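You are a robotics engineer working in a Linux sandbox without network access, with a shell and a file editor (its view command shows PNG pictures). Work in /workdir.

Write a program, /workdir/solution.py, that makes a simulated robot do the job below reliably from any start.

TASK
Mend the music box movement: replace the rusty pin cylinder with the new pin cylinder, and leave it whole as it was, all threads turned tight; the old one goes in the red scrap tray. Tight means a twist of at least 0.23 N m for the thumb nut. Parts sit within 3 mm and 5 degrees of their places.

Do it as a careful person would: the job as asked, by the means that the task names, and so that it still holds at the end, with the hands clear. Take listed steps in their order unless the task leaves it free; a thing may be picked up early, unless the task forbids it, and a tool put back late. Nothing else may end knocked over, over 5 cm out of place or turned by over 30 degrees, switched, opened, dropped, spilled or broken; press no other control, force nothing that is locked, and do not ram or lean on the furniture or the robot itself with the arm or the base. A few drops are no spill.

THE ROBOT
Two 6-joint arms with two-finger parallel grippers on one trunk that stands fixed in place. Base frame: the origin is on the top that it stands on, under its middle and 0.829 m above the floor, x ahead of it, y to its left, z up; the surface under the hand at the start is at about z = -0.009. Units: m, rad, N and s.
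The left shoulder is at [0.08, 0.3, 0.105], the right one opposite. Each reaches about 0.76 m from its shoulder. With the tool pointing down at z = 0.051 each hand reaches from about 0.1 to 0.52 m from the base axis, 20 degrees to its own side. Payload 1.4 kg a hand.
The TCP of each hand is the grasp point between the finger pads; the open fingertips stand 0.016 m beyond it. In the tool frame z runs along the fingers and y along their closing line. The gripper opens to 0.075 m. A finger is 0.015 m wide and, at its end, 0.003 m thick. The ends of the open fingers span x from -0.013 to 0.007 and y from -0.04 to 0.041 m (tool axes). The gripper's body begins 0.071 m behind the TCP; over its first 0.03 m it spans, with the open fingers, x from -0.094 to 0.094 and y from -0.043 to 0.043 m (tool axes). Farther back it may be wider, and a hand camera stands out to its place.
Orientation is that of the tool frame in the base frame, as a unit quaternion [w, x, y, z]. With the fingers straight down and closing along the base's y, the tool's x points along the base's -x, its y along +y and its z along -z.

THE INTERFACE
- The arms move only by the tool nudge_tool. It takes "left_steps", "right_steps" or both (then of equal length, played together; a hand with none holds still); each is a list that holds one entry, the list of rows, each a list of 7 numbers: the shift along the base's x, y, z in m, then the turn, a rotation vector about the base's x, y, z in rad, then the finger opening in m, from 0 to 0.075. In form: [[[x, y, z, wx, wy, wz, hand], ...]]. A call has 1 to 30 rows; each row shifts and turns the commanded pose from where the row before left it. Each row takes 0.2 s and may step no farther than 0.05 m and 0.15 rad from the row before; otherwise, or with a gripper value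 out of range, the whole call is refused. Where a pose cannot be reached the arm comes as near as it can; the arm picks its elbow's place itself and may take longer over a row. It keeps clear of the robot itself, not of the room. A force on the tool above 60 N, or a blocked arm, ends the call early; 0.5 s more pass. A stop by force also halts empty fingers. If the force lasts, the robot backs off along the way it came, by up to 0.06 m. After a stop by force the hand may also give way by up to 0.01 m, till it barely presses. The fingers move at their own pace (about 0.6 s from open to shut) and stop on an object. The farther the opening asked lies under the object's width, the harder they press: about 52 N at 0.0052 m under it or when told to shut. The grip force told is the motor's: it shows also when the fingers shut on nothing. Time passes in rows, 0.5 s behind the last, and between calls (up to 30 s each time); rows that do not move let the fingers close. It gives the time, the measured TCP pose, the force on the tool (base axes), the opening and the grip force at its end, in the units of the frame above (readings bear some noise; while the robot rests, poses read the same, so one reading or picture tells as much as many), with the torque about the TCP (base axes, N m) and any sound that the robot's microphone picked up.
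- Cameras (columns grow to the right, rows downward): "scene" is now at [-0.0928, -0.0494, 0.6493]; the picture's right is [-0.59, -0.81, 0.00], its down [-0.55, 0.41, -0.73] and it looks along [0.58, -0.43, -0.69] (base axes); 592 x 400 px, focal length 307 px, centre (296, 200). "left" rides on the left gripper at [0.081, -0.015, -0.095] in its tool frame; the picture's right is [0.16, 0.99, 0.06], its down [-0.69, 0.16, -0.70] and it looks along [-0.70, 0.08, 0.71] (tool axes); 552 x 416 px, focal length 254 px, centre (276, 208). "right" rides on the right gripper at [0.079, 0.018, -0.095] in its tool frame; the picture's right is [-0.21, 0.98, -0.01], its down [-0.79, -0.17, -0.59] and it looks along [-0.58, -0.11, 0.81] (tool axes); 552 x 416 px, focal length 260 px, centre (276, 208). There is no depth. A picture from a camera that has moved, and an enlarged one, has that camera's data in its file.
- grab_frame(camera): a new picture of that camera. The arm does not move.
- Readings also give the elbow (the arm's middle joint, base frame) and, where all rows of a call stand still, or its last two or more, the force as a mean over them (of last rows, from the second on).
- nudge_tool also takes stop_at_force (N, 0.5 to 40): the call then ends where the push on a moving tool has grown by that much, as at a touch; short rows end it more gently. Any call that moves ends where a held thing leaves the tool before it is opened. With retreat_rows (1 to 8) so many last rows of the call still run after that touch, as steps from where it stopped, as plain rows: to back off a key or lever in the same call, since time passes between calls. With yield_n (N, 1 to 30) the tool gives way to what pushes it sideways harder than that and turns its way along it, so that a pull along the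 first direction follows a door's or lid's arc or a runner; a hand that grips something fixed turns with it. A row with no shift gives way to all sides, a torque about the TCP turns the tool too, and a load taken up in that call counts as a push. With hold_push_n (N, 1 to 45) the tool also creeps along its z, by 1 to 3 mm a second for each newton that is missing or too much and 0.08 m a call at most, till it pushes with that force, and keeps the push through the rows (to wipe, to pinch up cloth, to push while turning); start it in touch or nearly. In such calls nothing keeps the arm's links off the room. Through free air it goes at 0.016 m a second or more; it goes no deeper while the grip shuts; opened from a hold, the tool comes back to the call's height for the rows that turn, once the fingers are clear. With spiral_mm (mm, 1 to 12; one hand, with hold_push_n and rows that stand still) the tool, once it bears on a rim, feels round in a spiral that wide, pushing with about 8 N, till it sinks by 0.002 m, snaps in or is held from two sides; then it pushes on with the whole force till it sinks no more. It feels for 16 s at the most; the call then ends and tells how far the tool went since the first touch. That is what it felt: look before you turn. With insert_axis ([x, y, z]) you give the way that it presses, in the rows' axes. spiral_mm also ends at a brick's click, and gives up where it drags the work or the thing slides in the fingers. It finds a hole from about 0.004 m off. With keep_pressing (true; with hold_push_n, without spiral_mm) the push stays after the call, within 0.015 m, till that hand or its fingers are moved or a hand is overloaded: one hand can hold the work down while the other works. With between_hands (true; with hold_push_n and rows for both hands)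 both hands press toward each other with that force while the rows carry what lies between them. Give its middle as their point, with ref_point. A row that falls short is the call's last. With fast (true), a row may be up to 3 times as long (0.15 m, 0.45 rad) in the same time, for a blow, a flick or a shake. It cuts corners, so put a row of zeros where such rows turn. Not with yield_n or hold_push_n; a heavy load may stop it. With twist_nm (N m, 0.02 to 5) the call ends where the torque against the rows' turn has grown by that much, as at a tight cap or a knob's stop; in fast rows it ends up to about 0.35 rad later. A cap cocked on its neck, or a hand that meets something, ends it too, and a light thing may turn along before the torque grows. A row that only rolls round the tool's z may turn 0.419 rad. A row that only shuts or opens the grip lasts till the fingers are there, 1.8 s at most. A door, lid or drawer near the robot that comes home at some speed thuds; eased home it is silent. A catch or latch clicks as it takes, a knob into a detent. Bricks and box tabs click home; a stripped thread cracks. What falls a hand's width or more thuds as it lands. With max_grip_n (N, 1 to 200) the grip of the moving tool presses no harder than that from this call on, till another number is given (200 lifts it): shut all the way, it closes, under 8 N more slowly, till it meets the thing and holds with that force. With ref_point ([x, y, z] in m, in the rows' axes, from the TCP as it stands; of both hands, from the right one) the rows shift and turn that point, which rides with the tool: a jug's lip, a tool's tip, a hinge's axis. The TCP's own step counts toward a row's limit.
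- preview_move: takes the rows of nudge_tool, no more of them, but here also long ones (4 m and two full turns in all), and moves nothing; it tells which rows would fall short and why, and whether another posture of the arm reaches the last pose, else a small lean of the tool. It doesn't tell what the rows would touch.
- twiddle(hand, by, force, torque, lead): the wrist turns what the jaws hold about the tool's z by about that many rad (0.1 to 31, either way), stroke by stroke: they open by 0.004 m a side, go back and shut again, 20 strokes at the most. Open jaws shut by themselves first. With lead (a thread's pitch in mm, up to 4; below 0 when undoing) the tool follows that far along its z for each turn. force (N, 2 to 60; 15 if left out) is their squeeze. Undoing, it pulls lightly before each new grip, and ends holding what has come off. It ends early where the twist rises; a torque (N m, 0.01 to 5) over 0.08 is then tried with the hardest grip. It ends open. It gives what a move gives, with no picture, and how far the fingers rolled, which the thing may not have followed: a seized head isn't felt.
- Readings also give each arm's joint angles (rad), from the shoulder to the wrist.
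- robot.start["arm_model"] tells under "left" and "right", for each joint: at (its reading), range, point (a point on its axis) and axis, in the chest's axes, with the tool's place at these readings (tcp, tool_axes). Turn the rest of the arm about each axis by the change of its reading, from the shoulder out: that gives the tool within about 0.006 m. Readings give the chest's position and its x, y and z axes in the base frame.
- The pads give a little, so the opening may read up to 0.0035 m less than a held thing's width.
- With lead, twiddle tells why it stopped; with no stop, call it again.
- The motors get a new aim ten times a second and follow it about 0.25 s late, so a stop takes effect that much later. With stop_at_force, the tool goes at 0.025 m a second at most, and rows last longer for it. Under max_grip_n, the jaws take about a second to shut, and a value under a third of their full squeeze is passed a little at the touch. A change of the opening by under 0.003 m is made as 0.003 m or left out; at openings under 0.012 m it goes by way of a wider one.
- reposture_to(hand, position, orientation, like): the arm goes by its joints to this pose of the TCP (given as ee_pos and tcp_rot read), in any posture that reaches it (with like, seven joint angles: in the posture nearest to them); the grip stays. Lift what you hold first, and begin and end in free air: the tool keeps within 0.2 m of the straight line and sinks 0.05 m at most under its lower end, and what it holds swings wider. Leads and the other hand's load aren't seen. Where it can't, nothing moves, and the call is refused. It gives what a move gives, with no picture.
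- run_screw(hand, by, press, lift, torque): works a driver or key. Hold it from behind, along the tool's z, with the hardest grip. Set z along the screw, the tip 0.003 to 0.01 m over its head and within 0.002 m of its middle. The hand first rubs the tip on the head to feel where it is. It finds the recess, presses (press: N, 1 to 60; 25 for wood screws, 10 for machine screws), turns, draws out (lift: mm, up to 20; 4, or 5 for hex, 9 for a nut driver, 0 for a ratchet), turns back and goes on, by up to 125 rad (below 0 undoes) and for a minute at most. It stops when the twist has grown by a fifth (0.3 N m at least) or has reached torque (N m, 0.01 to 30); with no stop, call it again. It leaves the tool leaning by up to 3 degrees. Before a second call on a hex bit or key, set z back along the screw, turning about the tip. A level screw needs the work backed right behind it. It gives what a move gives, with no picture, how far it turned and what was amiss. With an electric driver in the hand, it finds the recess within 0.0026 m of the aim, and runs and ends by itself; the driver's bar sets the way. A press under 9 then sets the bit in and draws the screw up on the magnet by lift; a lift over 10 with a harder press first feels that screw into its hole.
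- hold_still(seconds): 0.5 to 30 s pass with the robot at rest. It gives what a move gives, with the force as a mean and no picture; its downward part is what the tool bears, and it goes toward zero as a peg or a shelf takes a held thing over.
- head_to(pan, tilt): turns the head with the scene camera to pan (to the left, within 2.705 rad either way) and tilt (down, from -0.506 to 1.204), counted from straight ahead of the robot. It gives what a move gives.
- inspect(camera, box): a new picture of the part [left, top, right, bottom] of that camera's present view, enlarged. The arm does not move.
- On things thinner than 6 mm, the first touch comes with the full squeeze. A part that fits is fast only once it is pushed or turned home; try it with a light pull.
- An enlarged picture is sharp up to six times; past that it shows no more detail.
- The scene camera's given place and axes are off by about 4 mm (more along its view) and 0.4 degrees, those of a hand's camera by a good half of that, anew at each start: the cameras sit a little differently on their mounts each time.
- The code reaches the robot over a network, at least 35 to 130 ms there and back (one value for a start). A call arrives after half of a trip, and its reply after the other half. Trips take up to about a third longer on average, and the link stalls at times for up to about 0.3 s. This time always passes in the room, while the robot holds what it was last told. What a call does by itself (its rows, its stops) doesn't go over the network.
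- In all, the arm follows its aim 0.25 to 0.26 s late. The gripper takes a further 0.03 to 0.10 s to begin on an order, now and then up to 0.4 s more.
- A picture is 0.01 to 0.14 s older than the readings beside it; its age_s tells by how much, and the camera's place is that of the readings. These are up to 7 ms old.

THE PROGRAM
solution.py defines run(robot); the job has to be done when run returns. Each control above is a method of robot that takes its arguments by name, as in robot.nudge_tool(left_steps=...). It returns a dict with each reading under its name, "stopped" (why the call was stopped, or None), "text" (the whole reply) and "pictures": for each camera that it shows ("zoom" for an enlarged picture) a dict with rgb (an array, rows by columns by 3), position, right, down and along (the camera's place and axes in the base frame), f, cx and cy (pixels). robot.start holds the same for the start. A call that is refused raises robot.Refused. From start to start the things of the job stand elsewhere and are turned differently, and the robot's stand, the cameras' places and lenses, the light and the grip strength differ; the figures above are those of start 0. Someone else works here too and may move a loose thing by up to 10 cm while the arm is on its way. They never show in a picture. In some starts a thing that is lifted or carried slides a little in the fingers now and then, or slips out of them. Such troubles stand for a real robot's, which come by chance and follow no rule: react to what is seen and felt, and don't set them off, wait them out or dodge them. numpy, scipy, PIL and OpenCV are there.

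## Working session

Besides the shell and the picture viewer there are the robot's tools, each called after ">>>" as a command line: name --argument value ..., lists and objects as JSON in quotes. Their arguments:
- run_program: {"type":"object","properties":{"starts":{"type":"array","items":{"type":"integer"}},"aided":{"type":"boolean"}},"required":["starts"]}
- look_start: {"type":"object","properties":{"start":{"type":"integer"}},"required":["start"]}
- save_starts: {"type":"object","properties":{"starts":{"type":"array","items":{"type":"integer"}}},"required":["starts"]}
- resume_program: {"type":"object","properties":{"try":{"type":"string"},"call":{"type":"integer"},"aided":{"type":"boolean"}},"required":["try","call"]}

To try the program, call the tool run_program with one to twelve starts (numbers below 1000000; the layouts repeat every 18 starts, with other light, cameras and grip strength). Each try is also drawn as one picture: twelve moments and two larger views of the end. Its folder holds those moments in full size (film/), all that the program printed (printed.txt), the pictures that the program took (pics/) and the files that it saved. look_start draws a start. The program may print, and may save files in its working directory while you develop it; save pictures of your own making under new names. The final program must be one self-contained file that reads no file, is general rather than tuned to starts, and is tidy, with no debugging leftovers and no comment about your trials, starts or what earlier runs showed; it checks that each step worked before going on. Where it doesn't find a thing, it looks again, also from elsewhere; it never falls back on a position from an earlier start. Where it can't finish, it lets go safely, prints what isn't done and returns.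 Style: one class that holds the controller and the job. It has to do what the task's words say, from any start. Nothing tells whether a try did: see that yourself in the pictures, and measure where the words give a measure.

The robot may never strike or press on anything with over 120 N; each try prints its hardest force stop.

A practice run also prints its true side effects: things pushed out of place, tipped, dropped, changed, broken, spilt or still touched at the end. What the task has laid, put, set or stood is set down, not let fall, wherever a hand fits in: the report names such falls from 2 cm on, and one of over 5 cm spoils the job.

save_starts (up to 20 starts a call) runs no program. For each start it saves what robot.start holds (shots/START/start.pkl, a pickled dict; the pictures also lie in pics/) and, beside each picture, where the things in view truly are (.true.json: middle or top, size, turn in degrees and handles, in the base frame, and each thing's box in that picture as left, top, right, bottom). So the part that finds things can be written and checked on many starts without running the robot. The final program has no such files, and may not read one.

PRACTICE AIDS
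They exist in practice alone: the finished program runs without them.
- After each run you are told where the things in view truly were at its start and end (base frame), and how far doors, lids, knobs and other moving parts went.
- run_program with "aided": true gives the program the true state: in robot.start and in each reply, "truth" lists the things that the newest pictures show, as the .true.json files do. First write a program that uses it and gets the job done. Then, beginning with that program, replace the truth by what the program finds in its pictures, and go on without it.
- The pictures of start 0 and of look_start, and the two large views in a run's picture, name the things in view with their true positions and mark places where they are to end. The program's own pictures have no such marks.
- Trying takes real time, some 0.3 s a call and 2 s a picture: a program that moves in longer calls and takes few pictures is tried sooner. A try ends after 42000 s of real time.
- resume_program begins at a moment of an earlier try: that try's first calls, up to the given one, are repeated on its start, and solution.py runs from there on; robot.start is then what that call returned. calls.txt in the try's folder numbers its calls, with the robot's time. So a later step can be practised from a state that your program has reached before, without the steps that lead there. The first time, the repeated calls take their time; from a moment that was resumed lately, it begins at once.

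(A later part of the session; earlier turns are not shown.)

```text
truly, at the start (base frame, m): new pin cylinder middle [0.392, -0.378, 0.032], turned -86.0 degrees; bearing keeper middle [0.388, -0.157, 0.067], turned -88.0 degrees; thumb nut middle [0.377, -0.092, 0.068], turned -175.0 degrees; thumb nut middle [0.381, -0.223, 0.068], turned -88.0 degrees; rusty pin cylinder middle [0.379, -0.157, 0.052], turned -88.0 degrees; red scrap tray top [0.292, -0.381, 0.012], turned -86.0 degrees; hair dryer switch middle [0.34, 0.257, 0.047], turned to -0.0 degrees (shut 0.0, open 50.0); hot roller middle [0.344, 0.315, 0.03], turned 94.0 degrees; repair board middle [0.334, -0.257, 0.018], turned -86.0 degrees; roller heater lid middle [0.514, 0.22, 0.101], turned to -0.0 degrees (shut 0.0, open 95.0); hair dryer middle [0.325, 0.223, 0.036], turned -86.0 degrees; cleaner start button middle [0.412, 0.409, 0.025], slid to -0.0 (shut 0.0, open 0.003); roller heater middle [0.515, 0.22, 0.035], turned -86.0 degrees; nail lamp button middle [0.565, -0.268, 0.109], slid to -0.0 (shut 0.0, open 0.003); music box movement middle [0.374, -0.157, 0.04], turned -88.0 degrees; red scrap tray middle [0.292, -0.381, 0.016], turned -86.0 degrees
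truly, at the end (base frame, m): new pin cylinder middle [0.378, -0.156, 0.052], turned -88.0 degrees; bearing keeper middle [0.388, -0.157, 0.067], turned -88.0 degrees; thumb nut middle [0.375, -0.091, 0.068], turned 72.0 degrees; thumb nut middle [0.381, -0.223, 0.068], turned -172.0 degrees; rusty pin cylinder middle [0.297, -0.381, 0.025], turned 94.0 degrees; red scrap tray top [0.292, -0.381, 0.012], turned -86.0 degrees; hair dryer switch middle [0.34, 0.257, 0.047], turned to -0.0 degrees (shut 0.0, open 50.0); hot roller middle [0.344, 0.315, 0.03], turned 94.0 degrees; roller heater lid middle [0.514, 0.22, 0.101], turned to -0.0 degrees (shut 0.0, open 95.0); repair board middle [0.334, -0.257, 0.018], turned -86.0 degrees; hair dryer middle [0.325, 0.223, 0.036], turned -86.0 degrees; cleaner start button middle [0.412, 0.409, 0.025], slid to -0.0 (shut 0.0, open 0.003); red scrap tray middle [0.292, -0.381, 0.016], turned -86.0 degrees; roller heater middle [0.515, 0.22, 0.035], turned -86.0 degrees; roller heater switch middle [0.449, 0.141, 0.028], turned to -0.0 degrees (shut 0.0, open 50.0); hair dryer cord middle [0.554, 0.369, 0.055]
truly, parts that move: hair dryer switch turns from 0 (shut) to 50 (open) degrees: -0 at the start, -0 to -0 on the way, -0 at the end; roller heater lid turns from 0 (shut) to 95 (open) degrees: -0 at the start, -0 to -0 on the way, -0 at the end; cleaner start button slides from 0 (shut) to 3 (open) mm: -0 at the start, -0 to -0 on the way, -0 at the end; nail lamp button slides from 0 (shut) to 3 (open) mm: -0 at the start, -0 to -0 on the way, -0 at the end; wax heat dial turns from 0 (shut) to 140 (open) degrees: 0 at the start, 0 to 0 on the way, 0 at the end; roller heater switch turns from 0 (shut) to 50 (open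) degrees: -0 at the start, -0 to -0 on the way, -0 at the end; curling wand switch turns from 0 (shut) to 50 (open) degrees: -0 at the start, -0 to -0 on the way, -0 at the end
Looking again: the far side nut is not where it was.
The new cylinder is in, the keeper is on, both nuts are tight and the rusty cylinder is in the tray.

start 52: the program ran to its end; ended at 207 s after 112 calls; force stops 0; side effects: none; picture: runs/030_start52/film.png
truly, at the start (base frame, m): new pin cylinder middle [0.42, -0.215, 0.025], turned -79.0 degrees; bearing keeper middle [0.387, -0.003, 0.058], turned -86.0 degrees; thumb nut middle [0.373, 0.057, 0.06], turned -60.0 degrees; thumb nut middle [0.383, -0.065, 0.059], turned 19.0 degrees; rusty pin cylinder middle [0.378, -0.004, 0.045], turned -86.0 degrees; red scrap tray top [0.328, -0.23, 0.007], turned -79.0 degrees; roller heater switch middle [0.415, 0.3, 0.023], turned to -0.0 degrees (shut 0.0, open 50.0); roller heater lid middle [0.469, 0.387, 0.097], turned to -0.0 degrees (shut 0.0, open 95.0); curling wand switch middle [0.366, -0.392, 0.04], turned to -0.0 degrees (shut 0.0, open 50.0); red scrap tray middle [0.328, -0.23, 0.01], turned -79.0 degrees; roller heater middle [0.47, 0.387, 0.03], turned -79.0 degrees; wax heat dial middle [0.417, 0.147, 0.035], turned to 0.0 degrees (shut 0.0, open 140.0); wax warmer middle [0.503, 0.164, 0.033], turned -79.0 degrees; rechargeable cell middle [0.497, -0.4, 0.004], turned -75.0 degrees; hair dryer middle [0.281, 0.366, 0.031], turned -79.0 degrees; curling wand middle [0.39, -0.489, 0.014], turned -79.0 degrees
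truly, at the end (base frame, m): new pin cylinder middle [0.42, -0.215, 0.025], turned -79.0 degrees; bearing keeper middle [0.403, -0.013, 0.058], turned -87.0 degrees; thumb nut middle [0.391, 0.048, 0.06], turned -61.0 degrees; thumb nut middle [0.279, -0.058, 0.009], turned 137.0 degrees; rusty pin cylinder middle [0.394, -0.013, 0.045], turned -87.0 degrees; red scrap tray top [0.328, -0.23, 0.007], turned -79.0 degrees; roller heater switch middle [0.415, 0.3, 0.023], turned to -0.0 degrees (shut 0.0, open 50.0); hair dryer middle [0.281, 0.366, 0.031], turned -79.0 degrees; curling wand switch middle [0.366, -0.392, 0.04], turned to -0.0 degrees (shut 0.0, open 50.0); red scrap tray middle [0.328, -0.23, 0.01], turned -79.0 degrees; roller heater lid middle [0.469, 0.387, 0.097], turned to -0.0 degrees (shut 0.0, open 95.0); hot roller middle [0.288, 0.459, 0.025], turned 101.0 degrees; wax heat dial middle [0.417, 0.147, 0.035], turned to 0.0 degrees (shut 0.0, open 140.0); roller heater middle [0.47, 0.387, 0.03], turned -79.0 degrees; curling wand middle [0.39, -0.489, 0.014], turned -79.0 degrees; repair board middle [0.352, -0.11, 0.012], turned -79.0 degrees
truly, parts that move: roller heater switch turns from 0 (shut) to 50 (open) degrees: -0 at the start, -0 to -0 on the way, -0 at the end; roller heater lid turns from 0 (shut) to 95 (open) degrees: -0 at the start, -0 to -0 on the way, -0 at the end; curling wand switch turns from 0 (shut) to 50 (open) degrees: -0 at the start, -0 to -0 on the way, -0 at the end; wax heat dial turns from 0 (shut) to 140 (open) degrees: 0 at the start, 0 to 0 on the way, 0 at the end; nail lamp button slides from 0 (shut) to 3 (open) mm: -0 at the start, -0 to -0 on the way, -0 at the end
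Stopped because the hand's camera does not show the movement. Not done: take off the far side nut, take off the keeper, scrap the rusty cylinder, put in the new cylinder, put in the keeper, screw on the far side nut, screw on the key side nut, scrap the rusty cylinder, inspect work the movement.
```

```bash
cd /workdir; ./lg 030_start38 | grep -E "=====|LINE|SINK|SITS|ends|TRUE" | cut -c1-190 | sed -n 7,34p
```

```text
TRUE new p [383 -370 21] y-86 t0; beari [250 -158 9] y-86 t0; thumb [294 -289 5] y11 t0; thumb [258 -265 5] y-71 t0; rusty [342 -185 42] y-99 t0;
===== 3 scrap rusty cylinder after call 157
TRUE new p [383 -370 21] y-86 t0; beari [250 -158 9] y-86 t0; thumb [294 -289 5] y11 t0; thumb [258 -265 5] y-71 t0; rusty [288 -373 15] y95 t4;
===== 4 put_in new cylinder after call 179
#182 ends [0.68 0.42]
LINE [-1.6 1.8 -18.3] [-0.8 0.1 -6.6]
LINE [-0.9 0.5 1.2] [1.3 -0.2 -7.1]
LINE [0.8 -0.2 1] [0.6 -0.1 -7.5]
LINE [0.4 0 0.2] [0.2 0 -7]
LINE [-1.7 -0.6 0.5] [0.2 0 -7.1]
SINK [6.2 -43.1 5.7] [-5.4 46.2 4.3]
LINE [0.1 -1.9 2.4] [1.2 -0.2 -7.3]
LINE [0.4 -0.1 0.2] [0.1 0 -6.9]
LINE [-0.2 -0.5 0.1] [0 0 -7.1]
LINE [-0.3 -0.7 -0.5] [-0.1 0 -7.1]
LINE [-0.2 -0.5 -0.2] [-0.1 0 -6.5]
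SINK [6.2 -44.3 5.8] [-4.3 45 4.4]
LINE [0.6 -0.3 3.4] [1.2 -0.2 -6.8]
LINE [0.5 0.3 -0.3] [0.1 0 -6.8]
LINE [-0.4 -0.2 -0.8] [0.2 0 -6.7]
LINE [-0.4 -0.6 0.1] [-0.1 0 -6.8]
LINE [0.3 -0.1 0.1] [0.2 0 -6.8]
SINK [6.3 -44.2 5.9] [-4.4 45.2 6.1]
LINE [-2 -2.4 0.8] [-0.1 0 -6.7]
LINE [-0.5 -1.4 0.6] [0.4 -0.1 -6.9]
LINE [-1.5 -0.7 -1.1] [-0.2 0 -6.8]
LINE [0.1 0.1 0.7] [-0.1 0 -6.6]
LINE [-0.9 -0.1 -0.5] [0.1 0 -6.7]
```

```bash
cd /workdir && ./lgs 030_start52 66 112 150 | cut -c1-140
```

```text
 #66 g40 r=[6.1 -2.2 0.5] [6.1 7.5 229] n13 op0 -> [402.3 -77.9 80] [-2.5 1.3 152.1] F [0 -1 0] Mz -0.06 op 22.4 35 
 #67 r=[-5.5 1.5 -0.7] [-6.1 -7.5 -229] n22 op37 -> [395.6 -76.4 75.7] [-1.9 1.8 -76.6] F [3 1 0] Mz 0.0 op 37.2 0 
#68 key side [0.4 -0.6 0.3] S0.84 hand [-2.5 0.9 6.8]
 #69 r=[2.4 0 -0.3] [0.1 -0.1 0] n12 op37 -> [397.3 -76.8 76.7] [-1.8 1.7 -76.3] F [1 0 0] Mz 0.03 op 37.2 0 
#70 key side [0.3 -0.4 -0.2] S0.84 hand [-2.4 -0.4 7.5]
 #71 g40 r=[2.8 -3.9 2.7] [3.3 3.5 114.5] n8 op0 -> [398.9 -80.7 82.8] [-1.2 2.5 37.1] F [-6 -4 0] Mz -0.02 op 21.8 34 
 #72 r=[2.7 2.4 13] [2.8 4 114.5] n8 op0 -> [404.1 -77.3 89.7] [-2.7 2.6 152] F [4 3 2] Mz -0.05 op 21.8 34 
#73 movement [0.1 2 1] [0.1 -0.3 -0.8] S0.72 hand [-37 -51.9 87.2]
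#74 key side [-1.6 -0.6 3] [-1 -0.3 0] S0.80 hand [-2.7 -0.1 8.6]
parking keeper [8 120] gap 14.1 0
parking key side nut [-4 120] gap 15.0 0
 #75 r=[-125.5 13.8 22.4] [-5.1 -5.6 -146.3] n11 op0 -> [280.7 -64.5 113.5] [-1.8 1.6 6.1] F [4 3 2] Mz 0.04 op 21.8 34 
#76 key side [-0.3 0 0.3] [-0.1 0.3 0] S0.82 hand [-2.5 -0.1 8.3]
#77 board [-7 -3.5 -3.4] [0 0 -1.4] S0.17 hand [-55 -106.3 112.9]
parking keeper [8 120] gap 14.1 317
parking key side nut [-4 120] gap 15.0 317
 #78 r=[-0.1 -0.3 -75.5] [0.1 -0.3 0] n5 op0 -> [279.8 -63.6 45.7] [-0.9 0.3 5.8] F [3 1 1] Mz 0.03 op 21.8 34 
#79 key side [0 0 0] [0 -0.1 0] S0.83 hand [-2.5 -0.1 8.3]
 #80 r=[-0.1 -0.1 -21.9] [0 0.1 0] n6 op0 -> [279.8 -63.4 25.1] [-1.1 0.4 5.8] F [0 1 1] Mz 0.0 op 21.8 34 
 #81 r=[2.9 1.7 7.6] [0.9 -0.2 -0.4] n2 op37 -> [280.4 -64.2 25.7] [-0.9 0.5 5.6] F [-1 0 0] Mz 0.01 op 38.0 0 
 #82 r=[0.2 0.1 30] [0 0 0] n3 op37 -> [280.2 -64.8 50.5] [-1.4 1 5.6] F [-1 0 -2] Mz 0.01 op 38.0 0 
#83 key side [0.5 -0.7 -2.2] [-0.8 0.8 0] S0.84 hand [-2.7 0.1 35.4]
TRUE new p [420 -215 25] y-79 t0; beari [403 -13 58] y-87 t0; thumb [391 48 60] y-61 t0; thumb [279 -58 9] y137 t0; rusty [394 -13 45] y-87 
===== 1 take_off far side nut after call 83
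 #84 r=[30.1 -231.6 89.3] [0.5 2.9 -3.3] n11 op37 -> [309.1 -297.3 148.8] [-0.3 3.1 2.4] F [-3 1 -1] Mz -0.01 op 38.0 0 
 #85 l=[0.3 -309.2 0.3] [-6.2 -9.7 -42.9] n13 op60 -> [395.2 -13.5 120.4] [-8.4 -8.4 -42.9] F [-5 5 -4] Mz 0.02 op 60.1 0 
#86 calib [-5.4 -1.3 5.1] 0.7
 #87 l=[-20 -1.3 0] [1.6 1.7 -1.9] n3 op60 -> [380.6 -16.8 117.3] [-7.2 -6.7 -44.4] F [3 -4 3] Mz 0.04 op 60.1 0 
#88 movement [-6.3 -18.6 1.2] [-0.7 0.3 3.9] S0.39 hand [0.2 -2.2 113.5]
movement [-6.6 -15.6 10.5] [-0.8 -3.1 4.8] S0.38 hand [0.9 -0.3 103.9]
 #89 l=[-60.4 310.5 19.7] [3.1 9.8 44.5] n13 op60 -> [319.9 294.2 133.8] [-0.2 0 -0.1] F [3 0 2] Mz 0.02 op 60.1 0 
 #90 head_to pan=-0.3 tilt=0.96 -> [320 294.1 133.7] [-0.2 -0.1 -0.1] F [3 -1 1] Mz 0.0 op 60.1 0 
 #91 hold_still secon=0.5 -> [320 294.1 133.7] [-0.2 -0.1 -0.1] F [3 -1 1] Mz 0.01 op 60.1 0 
#93 scene movement [399.1 -14 4.6] 0.74
#94 scene movement [399 -14.2 5.1] 0.76
 #95 l=[61.8 -310.7 -19.7] [-5.3 -7.4 -44.7] n13 op60 -> [376.9 -16.6 118.7] [-7.2 -6.7 -44.3] F [-2 1 -1] Mz 0.05 op 60.1 0 
#96 movement [-4.6 -16 -6.9] [1.1 -2.1 3.7] S0.34 hand [-1.5 4.3 123.5]
movement [-8.6 -15.9 7.3] [-2.6 -1.2 4.3] S0.41 hand [-1 1.4 109.1]
 #97 l=[-61.8 310.7 19.7] [3.1 9.8 44.4] n13 op60 -> [323.9 294.1 136.1] [-0.6 -0.1 0] F [3 -1 1] Mz 0.05 op 60.1 0 
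 #98 head_to pan=-0.3 tilt=0.96 -> [323.9 294 136.1] [-0.6 -0.2 0] F [3 -1 1] Mz 0.04 op 60.1 0 
 #99 hold_still secon=0.5 -> [323.9 294 136.1] [-0.6 -0.2 0] F [4 0 1] Mz 0.04 op 60.1 0 
#101 scene movement [406.4 -13.2 1.6] 0.48
#102 scene movement [399 -14.1 5.1] 0.76
 #103 l=[61.8 -310.7 -19.7] [-5.3 -7.5 -44.7] n13 op60 -> [379.5 -13.6 120.4] [-7.2 -6.9 -44.5] F [-6 7 -5] Mz -0.03 op 60.1 0 
#104 movement [-7.4 -16.8 -1.7] [-2.8 -0.1 3.5] S0.48 hand [-0.8 -2.8 120.1]
movement [-7.2 -16.1 -2] [-1.3 1 4.5] S0.40 hand [-0.4 -2.1 120.4]
 #105 l=[-61.8 310.7 19.7] [3.1 9.7 44.4] n13 op60 -> [323 295.1 134.6] [-0.6 -0.1 0.1] F [3 -1 1] Mz 0.05 op 60.1 0 
 #106 head_to pan=-0.3 tilt=0.96 -> [323 295.1 134.6] [-0.6 -0.1 0.1] F [3 0 1] Mz 0.05 op 60.1 0 
 #107 hold_still secon=0.5 -> [323 295.1 134.6] [-0.6 -0.1 0.1] F [3 -2 2] Mz 0.03 op 60.1 0 
#109 scene movement [398.9 -14 4.9] 0.73
#110 scene movement [399 -14.2 5.1] 0.76
RuntimeError: the hand's camera does not show the movement
 #111 l=[4.9 -0.2 -1.1] [-0.2 -0.2 0] n2 op60 -> [323.1 295.8 134.4] [-0.6 -0.2 0.2] F [-1 -1 -2] Mz 0.05 op 60.1 0 
 #112 l=[-4.9 0.2 1.1] [0.2 0.2 0] n3 op60 -> [319.6 296.4 135.4] [-0.6 0.1 0.2] F [2 0 0] Mz 0.02 op 60.1 0 
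TRUE music [389 -14 33] y-87 t0; new p [420 -215 25] y-79 t0; beari [403 -13 58] y-87 t0; thumb [391 48 60] y-61 t0; thumb [279 -58 9] y137 
```

```bash
cd /workdir && ./lgs 030_start38 180 200 150 | cut -c1-140; ./lgs 030_start52 9 40 150 | grep -vE "op37 ->" | cut -c1-130; cat tools/show.py; python3 tools/show.py 030_start52 2 1 86 88 77 13
```

```text
 #180 r=[94.3 9.1 0.2] [0 0 6.6] n6 op70 -> [383.8 -368.6 115.2] [0.4 -2.8 -13.8] F [-4 1 -2] Mz -0.02 op 69.5 0 
#181 new cyli [-0.1 -2.2 0] [0 0 0.2] S0.67 hand [1.1 -1.8 92.2]
#182 ends [0.68 0.42]
 #183 r=[0.8 -2.9 -47.9] [3.1 0.3 -73.7] n8 op37 -> [383.1 -370.6 68.4] [0.2 -2.5 -86.2] F [2 0 1] Mz 0.03 op 36.7 0 
#184 new cyli [1.1 -1.8 -1.2] [-1.1 -0.1 -0.4] S0.68 hand [-4.1 1.3 45.1]
 #185 r=[1.1 -1.9 -9.2] [0 0 -0.4] n12 op37 -> [385 -372 56.5] [0.4 -2.4 -86.9] F [2 0 0] Mz 0.01 op 36.7 0 
 #186 r=[0 -0.5 -22.4] [0 0 -0.2] n12 op37 -> [384.6 -372.7 33.4] [0.2 -2.3 -87.1] F [-1 0 0] Mz -0.01 op 36.7 0 
#187 new cyli [-0.2 0.2 -0.5] [0 0 0.1] S0.68 hand [-1.7 -0.1 10.7]
 #188 g40 r=[0 0 0] [0 0 0] n1 op0 -> [384.8 -372.4 33.5] [0.2 -2.3 -87.1] F [0 0 0] Mz 0.04 op 21.9 35 
 #189 r=[0 0 13] [0 0 0] n9 op0 -> [383 -371.8 42] [0.5 -1.4 -87.2] F [-2 1 -2] Mz 0.03 op 21.9 35 
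#190 new cyli [0 0.1 0.2] [0.1 0 -0.1] S0.71 hand [-1.6 -0.1 10.6]
 #191 r=[-42 190.7 32.5] [2.4 0.7 -5.9] n12 op0 -> [345 -182.5 84.8] [2.1 -1.8 -93.2] F [1 0 1] Mz 0.0 op 21.7 35 
#192 movement [0.6 2.1 0.1] [0.2 0.3 -0.2] S0.73 hand [0 -2 80.9]
#193 new cyli [0.2 0.4 0.8] [1.4 0 -0.1] S0.71 hand [-1.2 0.1 9.7]
LINE [-1.6 1.8 -18.3] [-0.8 0.1 -6.6]
 #194 r=[0.9 1.8 -12.9] [-1.2 0.4 0.2] n12 op0 -> [344 -180.2 66] [1.1 -0.8 -92.9] F [-3 -1 -1] Mz 0.01 op 21.7 35 
#195 movement [-0.5 0.3 0.1] [-0.1 0.1 0] S0.74 hand [-0.5 -0.7 62.2]
#196 new cyli [-0.2 -0.3 -0.8] [-1.2 0.1 0.2] S0.71 hand [-1.5 -0.1 10.6]
LINE [-0.9 0.5 1.2] [1.3 -0.2 -7.1]
 #197 r=[-0.4 0.3 1.2] [1.3 -0.2 0.1] n12 op0 -> [343 -180.6 66.7] [2.3 -1.1 -92.7] F [1 0 0] Mz -0.02 op 21.7 35 
#198 movement [0.7 -0.7 0.4] [0 -0.1 -0.2] S0.74 hand [-2.4 0.7 62.7]
#199 new cyli [-0.1 -0.3 -0.3] [-0.4 0.1 0] S0.70 hand [-1.8 -0.3 10.9]
LINE [0.8 -0.2 1] [0.6 -0.1 -7.5]
 #200 r=[1.1 -0.2 1.1] [0.5 -0.2 -0.2] n12 op0 -> [343.7 -180.7 67.9] [2.8 -1.3 -93] F [0 0 -1] Mz -0.04 op 21.7 35 
 #9 hold_still secon=0.5 -> [395.4 -295 124.5] [0.5 1.3 0.1] F [-1 0 0] Mz 0.01 op 74.9 0 
#11 scene board [350.9 -158.3 4.1] [33.1] 0.16
tray 7 [array([329.1 -231.5 11.2 84.3 137.6])]
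 #12 r=[-12.1 290.8 -8.5] [4 -7.1 42.3] n12 op60 -> [378 -8.5 118.3] [4.5 -4.4 41.9] F [-3 -5 -3] Mz -0.04 op 60.1 0 
#13 calib [-0.8 1.1 0.9] 0.75
 #14 r=[-19.9 -1.7 0] [-1.6 1.7 1.7] n3 op60 -> [364.8 -7 111.3] [3.2 -2.9 43.7] F [5 4 2] Mz -0.02 op 60.1 0 
#15 movement [-2.8 -7.8 -0.8] [-2.4 1.2 2.4] S0.72 hand [0.2 -15 108.2]
TRUE new p [420 -215 25] y-79 t0; beari [387 -3 58] y-86 t0; thumb [373 57 60] y-60 t0; thumb [383 -65 59] y19 t0; rusty [378 -4 4
===== 0 take_off key side nut after call 15
#17 movement [0.9 -2.4 -1.9] [0 -0.1 -0.2] S0.80 hand [57.7 10.1 99.6]
key side [-0.1 -0.4 -0.1] S0.84 hand [-4.9 2 38.3]
#20 key side [-0.9 1.6 0] S0.78 hand [-0.5 0.3 8.2]
 #21 g200 r=[0 0 -18] [0 0 0] n4 op0 -> [382.7 -69 70] [-1.5 1.6 -76.9] F [4 3 9] Mz 0.0 op 22.1 57 
 #22 r=[0 -1.7 1.4] [1.4 1.5 45.8] n8 op0 -> [382.3 -70.8 72] [-0.8 1.1 -32.6] F [-2 0 6] Mz -0.04 op 22.1 57 
#24 key side [0.6 -3.7 0.2] S0.77 hand [-3.3 -1.9 5.5]
#27 key side [-0.6 1.4 -0.1] S0.81 hand [-0.8 -0.7 9.1]
 #28 g40 r=[5.1 -1 0.8] [5.9 7.7 229] n13 op0 -> [387.2 -70.9 74.5] [-2.4 1.8 152] F [3 2 3] Mz 0.0 op 22.1 35 
#30 key side [0.7 -1.8 0.8] S0.79 hand [-2.3 0.8 8.6]
 #31 g40 r=[6.3 -1.8 1.2] [5.9 7.7 229] n13 op0 -> [389.2 -70.8 74.2] [-2.5 1.4 151.9] F [4 2 3] Mz -0.02 op 22.1 35 
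#33 key side [1.2 -0.3 0.4] S0.80 hand [-2.8 1.1 7]
 #34 g40 r=[6.5 -2.1 2.3] [5.9 7.7 229] n13 op0 -> [391.1 -72.3 73.7] [-2.6 1.4 151.9] F [2 1 1] Mz -0.03 op 22.4 35 
#36 key side [2 -1.5 0.6] S0.79 hand [-3.2 2 7.9]
#38 key side [-0.2 0.5 0.1] S0.81 hand [-1.8 0.2 8.9]
 #39 g40 r=[5.8 -1.6 0.9] [6 7.6 229] n13 op0 -> [391.2 -72.9 75.8] [-2.1 1.9 152.4] F [5 4 3] Mz -0.06 op 21.6 39 
import sys; sys.path.insert(0,'/workdir/tools')
from shapefit import *
def lv(f):
    d=pickle.load(open(f,'rb')); v=d['view']; v['tones']=cv2.GaussianBlur(v['rgb'].astype(np.float32),(0,0),0.7)@TONES; v['d']=d; v['file']=f; return v
if __name__=='__main__':
    exec(open('/workdir/src/b_parts.py').read()); exec(open('/workdir/src/c_job.py').read())
    run=glob.glob('/workdir/runs/'+sys.argv[1]+('' if 'start' in sys.argv[1] else '*'))[0]; cols=int(sys.argv[2]); sc=float(sys.argv[3]); ims=[]
    for a in sys.argv[4:]:
        if ':' in a: r,a=a.split(':'); run=glob.glob('/workdir/runs/'+r)[0]
        raw=a.endswith('r'); v=lv('%s/v%03d.pkl'%(run,int(a.rstrip('r'))))
        im=draw(v,[] if raw else [(v['d']['tray'] if n=='tray' else scaled(SHAPES.get(n,NUT),v['d']['scale']),f) for n,f in v['d']['at'].items() if n!='tray']+[(fingers(v['d']['opening']),v['d']['tool'])],sc); cv2.putText(im,a,(4,16),0,.6,(0,255,255),2); ims.append(im)
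    sheet(ims,cols,'/workdir/pics/a.png')
```

View /workdir/pics/a.png

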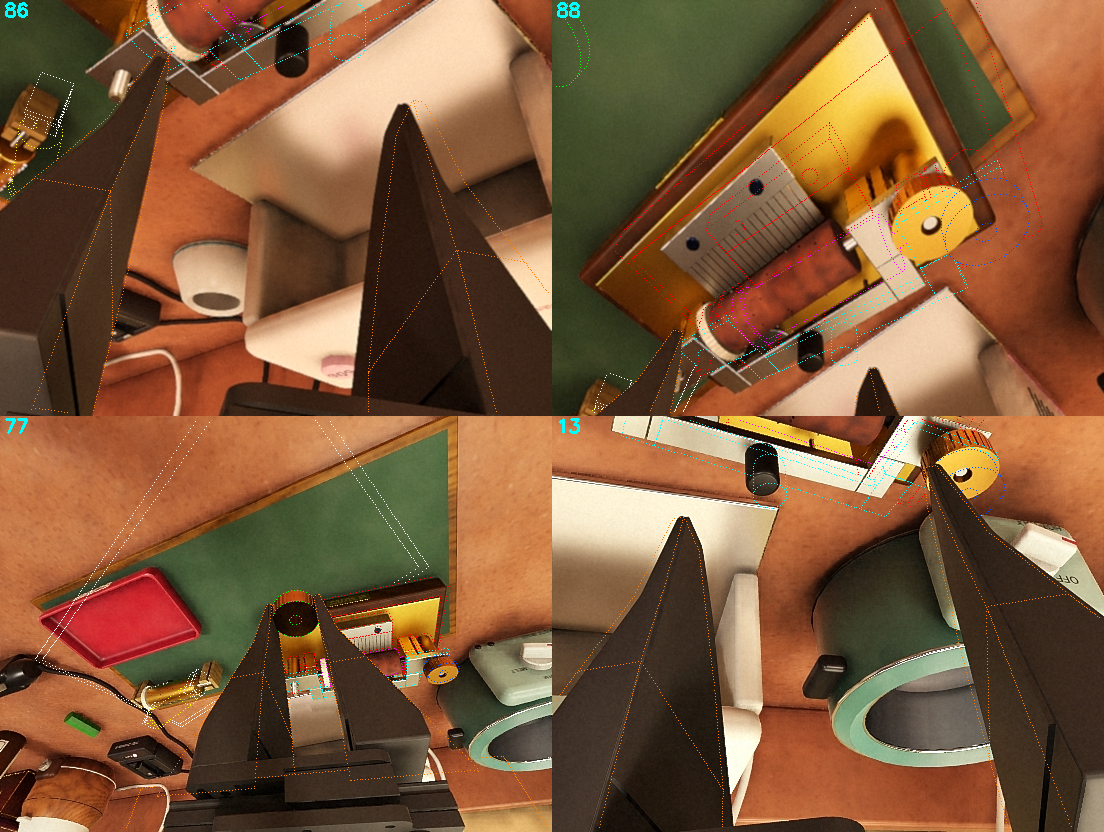

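```bash
cd /workdir && ./lgs 030_start48 134 146 160 | cut -c1-150; ./lg 030_start48 | tail -1; ./lg 030_start40 | grep -nE "=====|LookupError:|SITS|SINK" | sed -n 4,16p | cut -c1-150; ./lg 030_start44 | grep -E "=====|TRUE|TWISTS" | cut -c1-150 | tail -14; ls runs/030_start48/v1[34]*
```

```text
#134 movement [3.1 0.2 -0.9] [0.6 0.7 -0.4] S0.73 hand [18.8 0.7 106]
keeper [0.1 -0.1 -0.3] [0 0 -0.1] S0.78 hand [17.7 0.4 59.2]
 #135 r=[4.4 -1.3 -9.5] [0.6 0.7 -0.5] n12 op25 -> [391.9 -148.4 97] [-0.3 -0.5 -11.7] F [-1 -1 -1] Mz -0.01 op 24.8 0 
 #136 r=[-0.6 -0.1 -22] [-0.1 -0.1 0] n12 op25 -> [391.1 -149.3 74.7] [-0.5 -0.7 -11.9] F [0 0 0] Mz -0.02 op 24.8 0 
#137 keeper [-0.8 0.8 1.2] S0.77 hand [22.9 1.3 23.2]
 #138 r=[-0.9 1.3 1.3] [0 0 0.2] n12 op25 -> [390.5 -147.3 76.4] [-0.3 -0.7 -11.6] F [-2 0 -1] Mz -0.01 op 24.8 0 
#139 keeper [-0.5 0.2 -0.2] [0 0 0.1] S0.76 hand [22.5 -0.6 24.8]
 #140 g40 r=[0 0 0] [0 0 0] n1 op0 -> [390.7 -147 76.4] [-0.4 -0.8 -11.5] F [1 0 1] Mz 0.0 op 10.5 37 
 #141 r=[0 0 23] [0 0 0] n14 op0 -> [390 -149.2 95.6] [-0.9 -0.5 -11.6] F [1 0 -1] Mz 0.03 op 10.5 37 
#142 keeper [0.2 0.9 0] [-0.2 0.1 0.1] S0.80 hand [22.7 0.3 24.8]
parking keeper [-68 10] gap 14.9 0
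 #143 r=[-126.8 -88.3 16.3] [0.2 0 0.1] n8 op0 -> [263.1 -235.1 115.2] [-0.9 -0.6 -11.7] F [1 0 0] Mz 0.0 op 0.0 38  8 the held thing left the tool; R
LookupError: the keeper slipped out of the fingers
 #144 r=[-18 6.3 0.6] [0 0.2 30.2] n4 op70 -> [249 -228.6 116.4] [-0.6 -1 17.9] F [2 -1 2] Mz -0.02 op 70.1 0 
#145 keeper [1.3 -5.9 0.2] [0.3 -0.4 2.4] S0.24 hand [49.4 -122.5 112.7]
keeper [-1.3 -1.8 -2.5] [1.9 0.4 -4.1] S0.39 hand [26 -132.5 115.6]
keeper [-1.5 3.2 -2.3] [0.6 0.6 -4.9] S0.39 hand [43.7 -171.8 115.3]
keeper [0.8 3.6 -1.1] [-0.2 -0.3 -6.1] S0.20 hand [62.3 -152.4 114]
 #146 r=[20.6 -126.5 0] [0.1 0 -35] n7 op70 -> [262 -355 115.4] [-0.8 -0.1 -16.6] F [-3 2 -2] Mz -0.01 op 70.1 0 
TRUE new p [343 -371 29] y-95 t0; beari [287 -233 25] y-103 t90; thumb [245 -117 12] y11 t0; thumb [314 -268 12] y114 t0; rusty [367 -145 49] y-100 t0; repai [306 -247 15] y-95 t0; music [362 -144 37] y-100 t0;
176:===== 3 scrap rusty cylinder after call 145
205:===== 4 put_in new cylinder after call 167
217:LookupError: the new cylinder is not where it was
255:LookupError: the new cylinder is not where it was
302:SINK [0.2 -45.9 2.5] [0.7 44.1 1.8]
307:SITS [-0.5 1.7 -1.8] [1.2 0.2 0.4]
313:LookupError: the new cylinder does not sit right
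320:SITS [-0.7 0.4 0.2] [0.3 0 0.3]
322:===== 5 put_in keeper after call 212
359:SINK [0.3 -62.2 8.6] [0 63.8 8.3]
363:SINK [0.6 -62.1 0] [0.1 63.9 -0.4]
368:SITS [-0.2 -0.8 0.3] [0.2 0 -0.2]
370:===== 6 screw_on far side nut after call 243
===== 4 put_in new cylinder after call 177
TRUE new p [383 -100 47] y-76 t0; beari [294 -138 14] y-76 t0; thumb [273 -26 10] y-80 t0; thumb [269 -131 10] y42 t0; rusty [332 -296 21] y105 t4;
===== 5 put_in keeper after call 203
TRUE new p [383 -100 47] y-76 t0; beari [393 -100 61] y-75 t0; thumb [273 -26 10] y-80 t0; thumb [269 -131 10] y42 t0; rusty [332 -296 21] y105 t4;
===== 6 screw_on far side nut after call 228
TWISTS [0.0 0.17 0.24 0.38 0.36 0.4 0.46 0.48] 0.08
TRUE new p [360 -88 47] y-92 t0; beari [369 -90 61] y-92 t0; thumb [361 -26 62] y-73 t0; thumb [268 -131 10] y42 t0; rusty [332 -296 21] y105 t4;
===== 7 screw_on key side nut after call 324
TWISTS [0.0 0.16 0.24 0.34 0.38 0.39 0.46 0.53] 0.07500000000000001
TRUE new p [370 -98 47] y-100 t0; beari [379 -102 61] y-100 t0; thumb [381 -37 62] y-81 t0; thumb [358 -161 62] y47 t0; rusty [332 -296 21] y105 t4;
===== 8 scrap rusty cylinder after call 433
TRUE new p [370 -98 47] y-100 t0; beari [379 -102 61] y-100 t0; thumb [381 -37 62] y-81 t0; thumb [358 -161 62] y47 t0; rusty [332 -296 21] y105 t4;
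===== 9 inspect_work movement after call 436
TRUE music [364 -98 36] y-100 t0; new p [370 -98 47] y-100 t0; beari [379 -102 61] y-100 t0; thumb [381 -37 62] y-81 t0; thumb [358 -161 62] y47 t0; r
runs/030_start48/v132.pkl
runs/030_start48/v134.pkl
runs/030_start48/v137.pkl
runs/030_start48/v139.pkl
runs/030_start48/v142.pkl
runs/030_start48/v145.pkl
runs/030_start48/v147.pkl
runs/030_start48/v149.pkl
```

```bash
cd /workdir && python3 tools/show.py 030_start48 2 1 145r 149r 030_start40:169 207; ./lgs 030_start40 168 212 150 | grep -vE "^ #" | cut -c1-120; ./lgs 030_start44 284 324 150 | cut -c1-140
```

```text
#169 new cyli [0.9 -3.3 -0.9] [-0.1 0 0.4] S0.47 hand [-2.3 -1.8 93.8]
LookupError: the new cylinder is not where it was
#171 new cyli [4.2 -3.3 2] [0.3 0.1 -4.3] S0.19 hand [40.6 -171.7 108.9]
new cyli [1 1 0.6] [0 0.1 0.8] S0.26 hand [-190.3 -23.3 111]
new cyli [1.4 -0.9 0.3] [0.3 0.1 -4.9] S0.25 hand [-82.3 115.6 110.1]
new cyli [1.4 -1.4 0.5] [0 0 1.3] S0.19 hand [-111.4 106.9 110.1]
new cyli [1.6 -2.6 -0.1] [0.1 0 -0.9] S0.64 hand [-2.2 -1.9 93.8]
new cyli [-7.2 -5.4 2] [0.1 0 -4.6] S0.26 hand [51.9 -173.8 108.9]
new cyli [0.6 -0.3 0.4] [0 0.1 -0.9] S0.19 hand [-189.9 -24.6 111.2]
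new cyli [1.3 -0.5 0.3] [0.3 0.1 -5.2] S0.23 hand [-82.2 115.9 110.1]
new cyli [-0.1 -1 -0.1] [0.1 -0.1 -0.2] S0.10 hand [-109.8 107.3 110.7]
new cyli [1.1 -0.1 0.2] [-0.1 0 -1.1] S0.57 hand [-1.7 0.7 93.4]
#172 new cyli [0.5 -0.3 -1.3] [-0.3 0 -0.5] S0.45 hand [-2.6 -2.1 95.1]
#173 new cyli [1 0.4 -2.4] [0.1 0 0] S0.38 hand [-2.7 1.1 95.9]
#175 new cyli [2.1 0.4 1.4] [0 0 0.4] S0.29 hand [-148 171.4 105.1]
new cyli [1.8 -0.2 0.7] [0.1 0 -2.4] S0.18 hand [-29 -170.3 108]
new cyli [1.7 -6.3 2] [0.2 0 -3.6] S0.47 hand [-86.1 -3.4 98]
new cyli [-0.3 -2.5 1.4] [-0.2 0.1 2.9] S0.29 hand [-28.9 -141.5 107.1]
new cyli [3.8 -4.5 2.7] [0.1 0 -1] S0.60 hand [-81.9 -1.5 88.2]
new cyli [2 0.4 1.5] [0 0 0.6] S0.28 hand [-147.9 171.4 104.9]
new cyli [2.3 -2.7 2.4] [0.1 0 -5.8] S0.32 hand [-29.5 -172.9 106.2]
new cyli [1.8 -1.2 0.7] [0.1 0 0] S0.53 hand [-86.2 1.7 99.3]
new cyli [5.1 -3.4 3.2] [0 0 -0.7] S0.24 hand [-34.2 -142.4 105.3]
new cyli [4 -1.7 2.4] [0.2 0 -0.9] S0.59 hand [-82.1 1.3 88.4]
#176 new cyli [-3 -1 -3.4] [-1.2 0 0.4] S0.61 hand [-79 -2.5 91.5]
#178 new cyli [1.2 0.3 -0.7] [-0.1 0 -1.5] S0.46 hand [-1.2 0.3 95.5]
LookupError: the new cylinder is not where it was
#180 new cyli [3.2 -3 1.9] [0.2 0 -4.3] S0.19 hand [42.8 -169.5 110.5]
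new cyli [0 -0.5 0.1] [0 0 1.6] S0.25 hand [-189 -23.3 113.9]
new cyli [1.2 -1.3 0.2] [-0.1 0 0.7] S0.25 hand [-80.8 109.6 112]
new cyli [1.1 -2 0.3] [0 0 1.5] S0.26 hand [-109.8 105.1 112.3]
new cyli [2.5 -4.4 0.2] [0.1 0 -0.1] S0.65 hand [-0.4 0.9 95]
new cyli [4.2 -4.3 3] [-0.1 0 -7] S0.18 hand [41.7 -170.9 109.4]
new cyli [0.9 -0.3 0.7] [0 0 0.2] S0.19 hand [-189.8 -23.1 113.3]
new cyli [1 -0.7 0.3] [0 0 0.8] S0.27 hand [-80.6 110.2 111.9]
new cyli [0.4 -1.5 -0.1] [0 0 -0.1] S0.12 hand [-109 105.6 112.6]
new cyli [2.2 -1.9 0.2] [0 0 -0.3] S0.61 hand [-0.1 3.4 95]
#181 new cyli [-1.1 -0.3 -1.2] [-0.3 -0.2 0] S0.62 hand [0.7 0.5 96.3]
#183 new cyli [0.1 0.2 -0.4] [-0.1 -0.1 0.1] S0.63 hand [0.5 0.5 96.3]
#184 ends [0.62 0.39]
#186 new cyli [-0.9 1.3 -1.8] [-0.1 0 0.1] S0.63 hand [-5.6 4.8 50.5]
#189 new cyli [0.3 -0.2 1.3] [0 0 -0.3] S0.60 hand [-1.5 0.1 8.9]
#192 new cyli [0.3 -0.2 0.6] [0 0 0.5] S0.66 hand [-1.3 -0.1 8.7]
#194 movement [-0.1 0.8 -0.2] [0.1 0 -0.2] S0.72 hand [0 1.2 77.5]
#195 new cyli [0 0.1 -0.2] [0.1 0 -0.1] S0.64 hand [-1.4 -0.1 8.8]
LINE [-0.5 -0.4 -16] [-0.3 0 -0.2]
#197 movement [0.1 -1.3 0.4] [0 0.1 -0.1] S0.70 hand [0 -0.9 60.3]
#198 new cyli [0 -0.1 0.2] [0.1 0.1 0] S0.66 hand [-1.4 0 8.7]
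LINE [0.9 -0.7 1.1] [0.1 0 -0.3]
#201 movement [0.3 0.4 -0.2] [0.1 0 0] S0.69 hand [-1.6 -0.4 61]
#202 new cyli [0 0 0] S0.67 hand [-1.4 0 8.7]
LINE [0 0.5 0.5] [0.3 0 0.1]
#204 movement [-0.2 0.3 -0.4] [-0.1 0 0.1] S0.69 hand [-1 0.8 51.8]
#205 new cyli [0 -0.8 0.8] [-0.5 -0.1 -0.1] S0.63 hand [-0.6 0.1 7.8]
SINK [0.2 -45.9 2.5] [0.7 44.1 1.8]
#208 movement [-0.5 0 1] [-0.1 0 0.1] S0.70 hand [-2.5 -1.9 75.3]
new cyli [-0.1 -0.9 -0.4] [-0.7 -0.1 -0.1] S0.71 hand [-0.9 -1.9 31.7]
SITS [-0.5 1.7 -1.8] [1.2 0.2 0.4]
LookupError: the new cylinder does not sit right
#210 movement [1.3 -1.6 -0.4] [0 -0.1 -0.4] S0.73 hand [-16.6 -12.5 115.5]
#211 new cyli [0.7 -0.3 -0.2] [-0.4 -0.2 -0.3] S0.71 hand [-17.1 -13.1 74]
#212 movement [-0.7 0.3 0] S0.73 hand [-16.6 -12.5 115.5]
new cyli [0.7 -0.4 -0.1] [0.1 0 -0.1] S0.72 hand [-17.1 -13.1 74]
SITS [-0.7 0.4 0.2] [0.3 0 0.3]
TRUE new p [362 -111 45] y-81 t0; beari [272 -134 12] y-81 t0; thumb [269 -41 8] y-148 t0; thumb [250 -127 8] y52 t0; ru
===== 5 put_in keeper after call 212
#284 far side [0.5 0.2 -0.4] S0.79 hand [-1.9 -1.1 6]
 #285 g40 tw r=[-4.1 -3.7 -2.7] [14.9 3.1 -228.6] n13 op0 -> [358 -13.3 81.1] [0.5 -3.1 -68.4] F [2 1 1] Mz 0.06 op 23.0 35 
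 #286 r=[4.2 4.5 3.4] [-14.9 -3.1 228.6] n22 op38 -> [361.9 -10.4 85.6] [1 -3.7 159.3] F [1 0 0] Mz -0.05 op 37.8 0 
#287 far side [-0.1 0.8 -0.6] S0.79 hand [-2.2 -1.5 6.3]
 #288 r=[0.4 0.7 -1.2] [0 0.1 0] n12 op38 -> [362.8 -8.1 87] [1.3 -4 159.3] F [0 1 0] Mz 0.01 op 37.8 0 
#289 far side [-0.3 0.5 0] S0.79 hand [-2.7 0.7 7.9]
 #290 g40 tw r=[-5.2 -4.5 -4] [14.9 3.1 -228.6] n13 op0 -> [357.8 -12.2 82.3] [0.6 -3.4 -68.7] F [2 2 1] Mz 0.09 op 22.6 34 
 #291 r=[4.2 4.4 3.4] [-14.9 -3.1 228.6] n22 op38 -> [361.1 -9.3 83.6] [1 -3.6 159.3] F [-1 0 -1] Mz -0.03 op 37.6 0 
#292 far side [-0.1 -0.1 -0.5] S0.80 hand [-1.4 -1 5.1]
 #293 r=[0.2 0.2 0.1] [0 0.1 0] n12 op38 -> [362 -9.1 85.5] [1.2 -3.8 159.3] F [0 1 -1] Mz -0.05 op 37.6 0 
#294 far side [0.4 0.2 -0.3] S0.80 hand [-1.7 -0.7 7]
 #295 g40 tw r=[-4.2 -3.9 -3.3] [14.9 3.1 -228.6] n30 op0 -> [357.2 -12.9 80.2] [0.4 -3.7 -68.7] F [-4 -4 -1] Mz 0.11 op 22.6 34 
 #296 r=[4.3 4.4 3.3] [-14.9 -3.1 228.6] n22 op38 -> [361.7 -8.4 84.3] [1 -3.3 159.4] F [0 0 0] Mz -0.01 op 37.6 0 
#297 far side [-0.1 -0.1 -0.4] S0.79 hand [-1.3 -0.1 6.3]
 #298 g40 tw r=[-4.2 -4.5 -2.8] [14.9 3.1 -228.6] n30 op0 -> [356.7 -12.6 79.2] [0.4 -3.5 -69.1] F [-2 -2 1] Mz 0.06 op 23.0 34 
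 #299 r=[4.3 4.4 3.3] [-14.9 -3.1 228.6] n22 op38 -> [361.7 -8.9 84.4] [1 -3.4 159.2] F [1 2 0] Mz -0.04 op 37.8 0 
#300 far side [-1.1 0.6 -0.6] S0.79 hand [-2.6 -0.9 7]
 #301 g40 tw r=[-4.7 -3.6 -3.3] [14.9 3.1 -228.6] n30 op0 -> [356.2 -11.4 79.3] [0.4 -3.3 -69.1] F [0 -1 0] Mz 0.06 op 22.4 34 
 #302 r=[4.3 4.4 3.3] [-14.9 -3.1 228.6] n22 op38 -> [361.6 -6.6 83.6] [1.1 -3.4 159.3] F [1 1 1] Mz -0.06 op 37.4 0 
#303 far side [0.2 0.2 -0.6] S0.78 hand [-1.8 1 6.8]
 #304 g40 tw r=[-4.8 -5 -3.1] [14.9 3.1 -228.7] n30 op0 -> [362.3 -11.4 79.5] [1.4 -4.1 80.1] F [4 7 3] Mz -0.15 op 22.8 35  12 TWIST; RESET
 #305 r=[0 0 0] [0 0 0] n1 op38 -> [361.8 -12.3 78.6] [1.2 -3.8 81] F [3 4 2] Mz -0.05 op 37.8 0 
 #306 r=[-0.5 -1.1 1.5] [0.1 0.3 -6.7] n12 op38 -> [360.8 -13.9 80.4] [1 -3.7 74.8] F [-1 -2 -1] Mz -0.03 op 37.8 0 
 #307 r=[0.6 0.8 0.3] [0.1 -0.1 -0.7] n12 op38 -> [361.3 -14.3 80.4] [0.8 -3.6 74.1] F [-6 -6 -3] Mz 0.01 op 37.8 0 
 #308 r=[0.3 1.1 0.3] [0.1 -0.2 -0.4] n12 op38 -> [362.8 -12.8 81.2] [0.9 -3.9 73.7] F [-3 -2 -1] Mz 0.0 op 37.8 0 
#309 movement [-4.4 10.5 7.5] [0.1 0.2 -0.7] S0.16 hand [41.7 -26.8 65.4]
movement [32.9 0.5 16.1] [0.6 -0.6 -7.3] S0.12 hand [37.8 -65.2 56.9]
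#310 far side [0 0.1 -0.7] S0.82 hand [-1.6 1.1 9.1]
#311 far side [0 0 0] S0.81 hand [-1.6 1.1 9.1]
 #312 r=[-0.6 0.2 -0.8] [0.1 0 -0.2] n12 op38 -> [363.3 -11.9 80.2] [1.1 -4 73.5] F [1 0 0] Mz -0.02 op 37.8 0 
 #313 r=[-0.9 -0.3 0] [-0.1 0.1 -0.1] n12 op38 -> [361.6 -13.6 78.2] [0.8 -3.7 73.5] F [-1 0 0] Mz 0.01 op 37.8 0 
 #314 r=[0.1 0.7 1.2] [0.1 -0.1 -0.1] n12 op38 -> [361.8 -13.1 80.4] [0.9 -3.6 73.5] F [-4 -5 -3] Mz -0.01 op 37.8 0 
#315 far side [0 -0.1 -0.2] S0.80 hand [-2 0.5 8.4]
 #316 g200 r=[0 0 -18] [0 0 0] n4 op0 -> [361.6 -12.3 80] [1.9 -4.5 73.5] F [6 5 9] Mz -0.1 op 23.0 57 
 #317 r=[-0.1 -0.2 -1.4] [0.2 0.1 -4] n1 op0 -> [362.1 -13.1 79.4] [2 -4.5 71.7] F [4 2 8] Mz 0.25 op 23.0 57 
 #318 r=[-0.1 -0.2 -1.4] [0.2 0.1 -4] n1 op0 -> [361.9 -13.3 79.2] [2.1 -4.7 68.5] F [2 1 9] Mz 0.32 op 23.0 58 
 #319 r=[-0.1 -0.2 -1.4] [0.2 0.1 -4] n1 op0 -> [361.8 -13.6 78.9] [2.1 -4.9 64.7] F [2 0 9] Mz 0.46 op 23.0 57 
 #320 r=[-0.1 -0.2 -1.3] [0.2 0.1 -4] n1 op0 -> [361.3 -13.6 78.9] [2.1 -5 61.1] F [2 0 10] Mz 0.44 op 23.0 58 
 #321 r=[-0.2 -0.2 -1.3] [0.2 0.1 -4] n1 op0 -> [361.3 -14.1 78.6] [2.1 -5.1 57.1] F [-2 -2 7] Mz 0.48 op 23.0 57 
 #322 r=[-0.2 -0.2 -1.3] [0.2 0.1 -4] n1 op0 -> [361.1 -14.3 78.6] [2.1 -5.2 53.5] F [0 -2 9] Mz 0.54 op 23.0 57 
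 #323 r=[-0.2 -0.2 -1.3] [0.2 0.1 -4] n1 op0 -> [361 -14.4 78.5] [2.1 -5.2 49.9] F [0 0 11] Mz 0.56 op 23.0 57 
 #324 r=[0.2 -0.1 25.5] [0.9 -1.6 4.5] n2 op38 -> [359.8 -15.2 80.2] [2 -5.1 50.2] F [-5 -4 -1] Mz 0.04 op 37.8 0 
TWISTS [0.0 0.17 0.24 0.38 0.36 0.4 0.46 0.48] 0.08
TRUE new p [360 -88 47] y-92 t0; beari [369 -90 61] y-92 t0; thumb [361 -26 62] y-73 t0; thumb [268 -131 10] y42 t0; rusty [332 -296 21] y10
===== 7 screw_on key side nut after call 324Traceback (most recent call last):
  File "/workdir/tools/show.py", line 10, in <module>
    raw=a.endswith('r'); v=lv('%s/v%03d.pkl'%(run,int(a.rstrip('r'))))
                           ~~^^^^^^^^^^^^^^^^^^^^^^^^^^^^^^^^^^^^^^^^^
  File "/workdir/tools/show.py", line 4, in lv
    d=pickle.load(open(f,'rb')); v=d['view']; v['tones']=cv2.GaussianBlur(v['rgb'].astype(np.float32),(0,0),0.7)@TONES; v['d']=d; v['file']=f; return v
                  ~~~~^^^^^^^^
FileNotFoundError: [Errno 2] No such file or directory: '/workdir/runs/030_start40/v207.pkl'
```

```bash
cd /workdir && python3 tools/show.py 030_start48 2 1 145r 149r 030_start40:169 030_start44:309
```

```text
(no output)
```

View /workdir/pics/a.png

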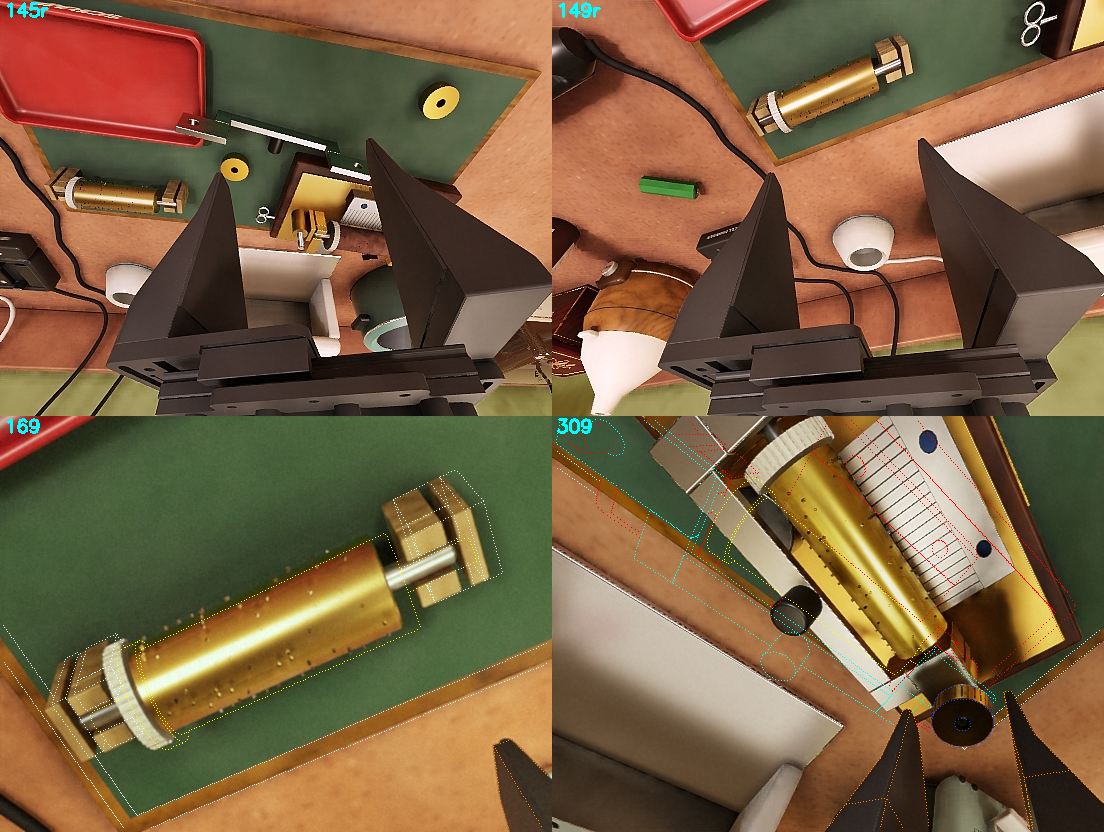

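```bash
cd /workdir && cat tools/off.py tools/states.py; nproc; python3 tools/show.py 030_start52 2 1 10r 11
```

```text
import sys,glob,pickle,json,time; sys.path.insert(0,'/workdir/tools')
from show import *
exec(''.join(open('/workdir/src/%s.py'%n).read() for n in ('b_parts','c_job','d_job')))
np.set_printoptions(precision=1,suppress=True,linewidth=200)
class Off(Repair):
    quiet=False
    def __init__(self,run,n):
        run=glob.glob('/workdir/runs/'+run)[0]; self.v=lv('%s/v%03d.pkl'%(run,n))
        with open(run+'/states.pkl','rb') as f:
            while True:
                k,st=pickle.load(f)
                if k==n: break
        self.__dict__.update(st); self.reply={self.arm.side+'_opening':self.v['d']['opening'],'chest position':[0,0,.105]}
    def log(self,*a):
        if not self.quiet: print(*a)
    def look(self,*a,**k): return self.v
    def true(self,key): return [t for t in self.truth if key in t['name'] and 'centre' in t]
import sys; sys.path.insert(0,'/workdir/tools')
from off import *
def states(run):
    with open(glob.glob('/workdir/runs/'+run)[0]+'/states.pkl','rb') as f:
        while True:
            try: yield pickle.load(f)
            except EOFError: return
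2
```

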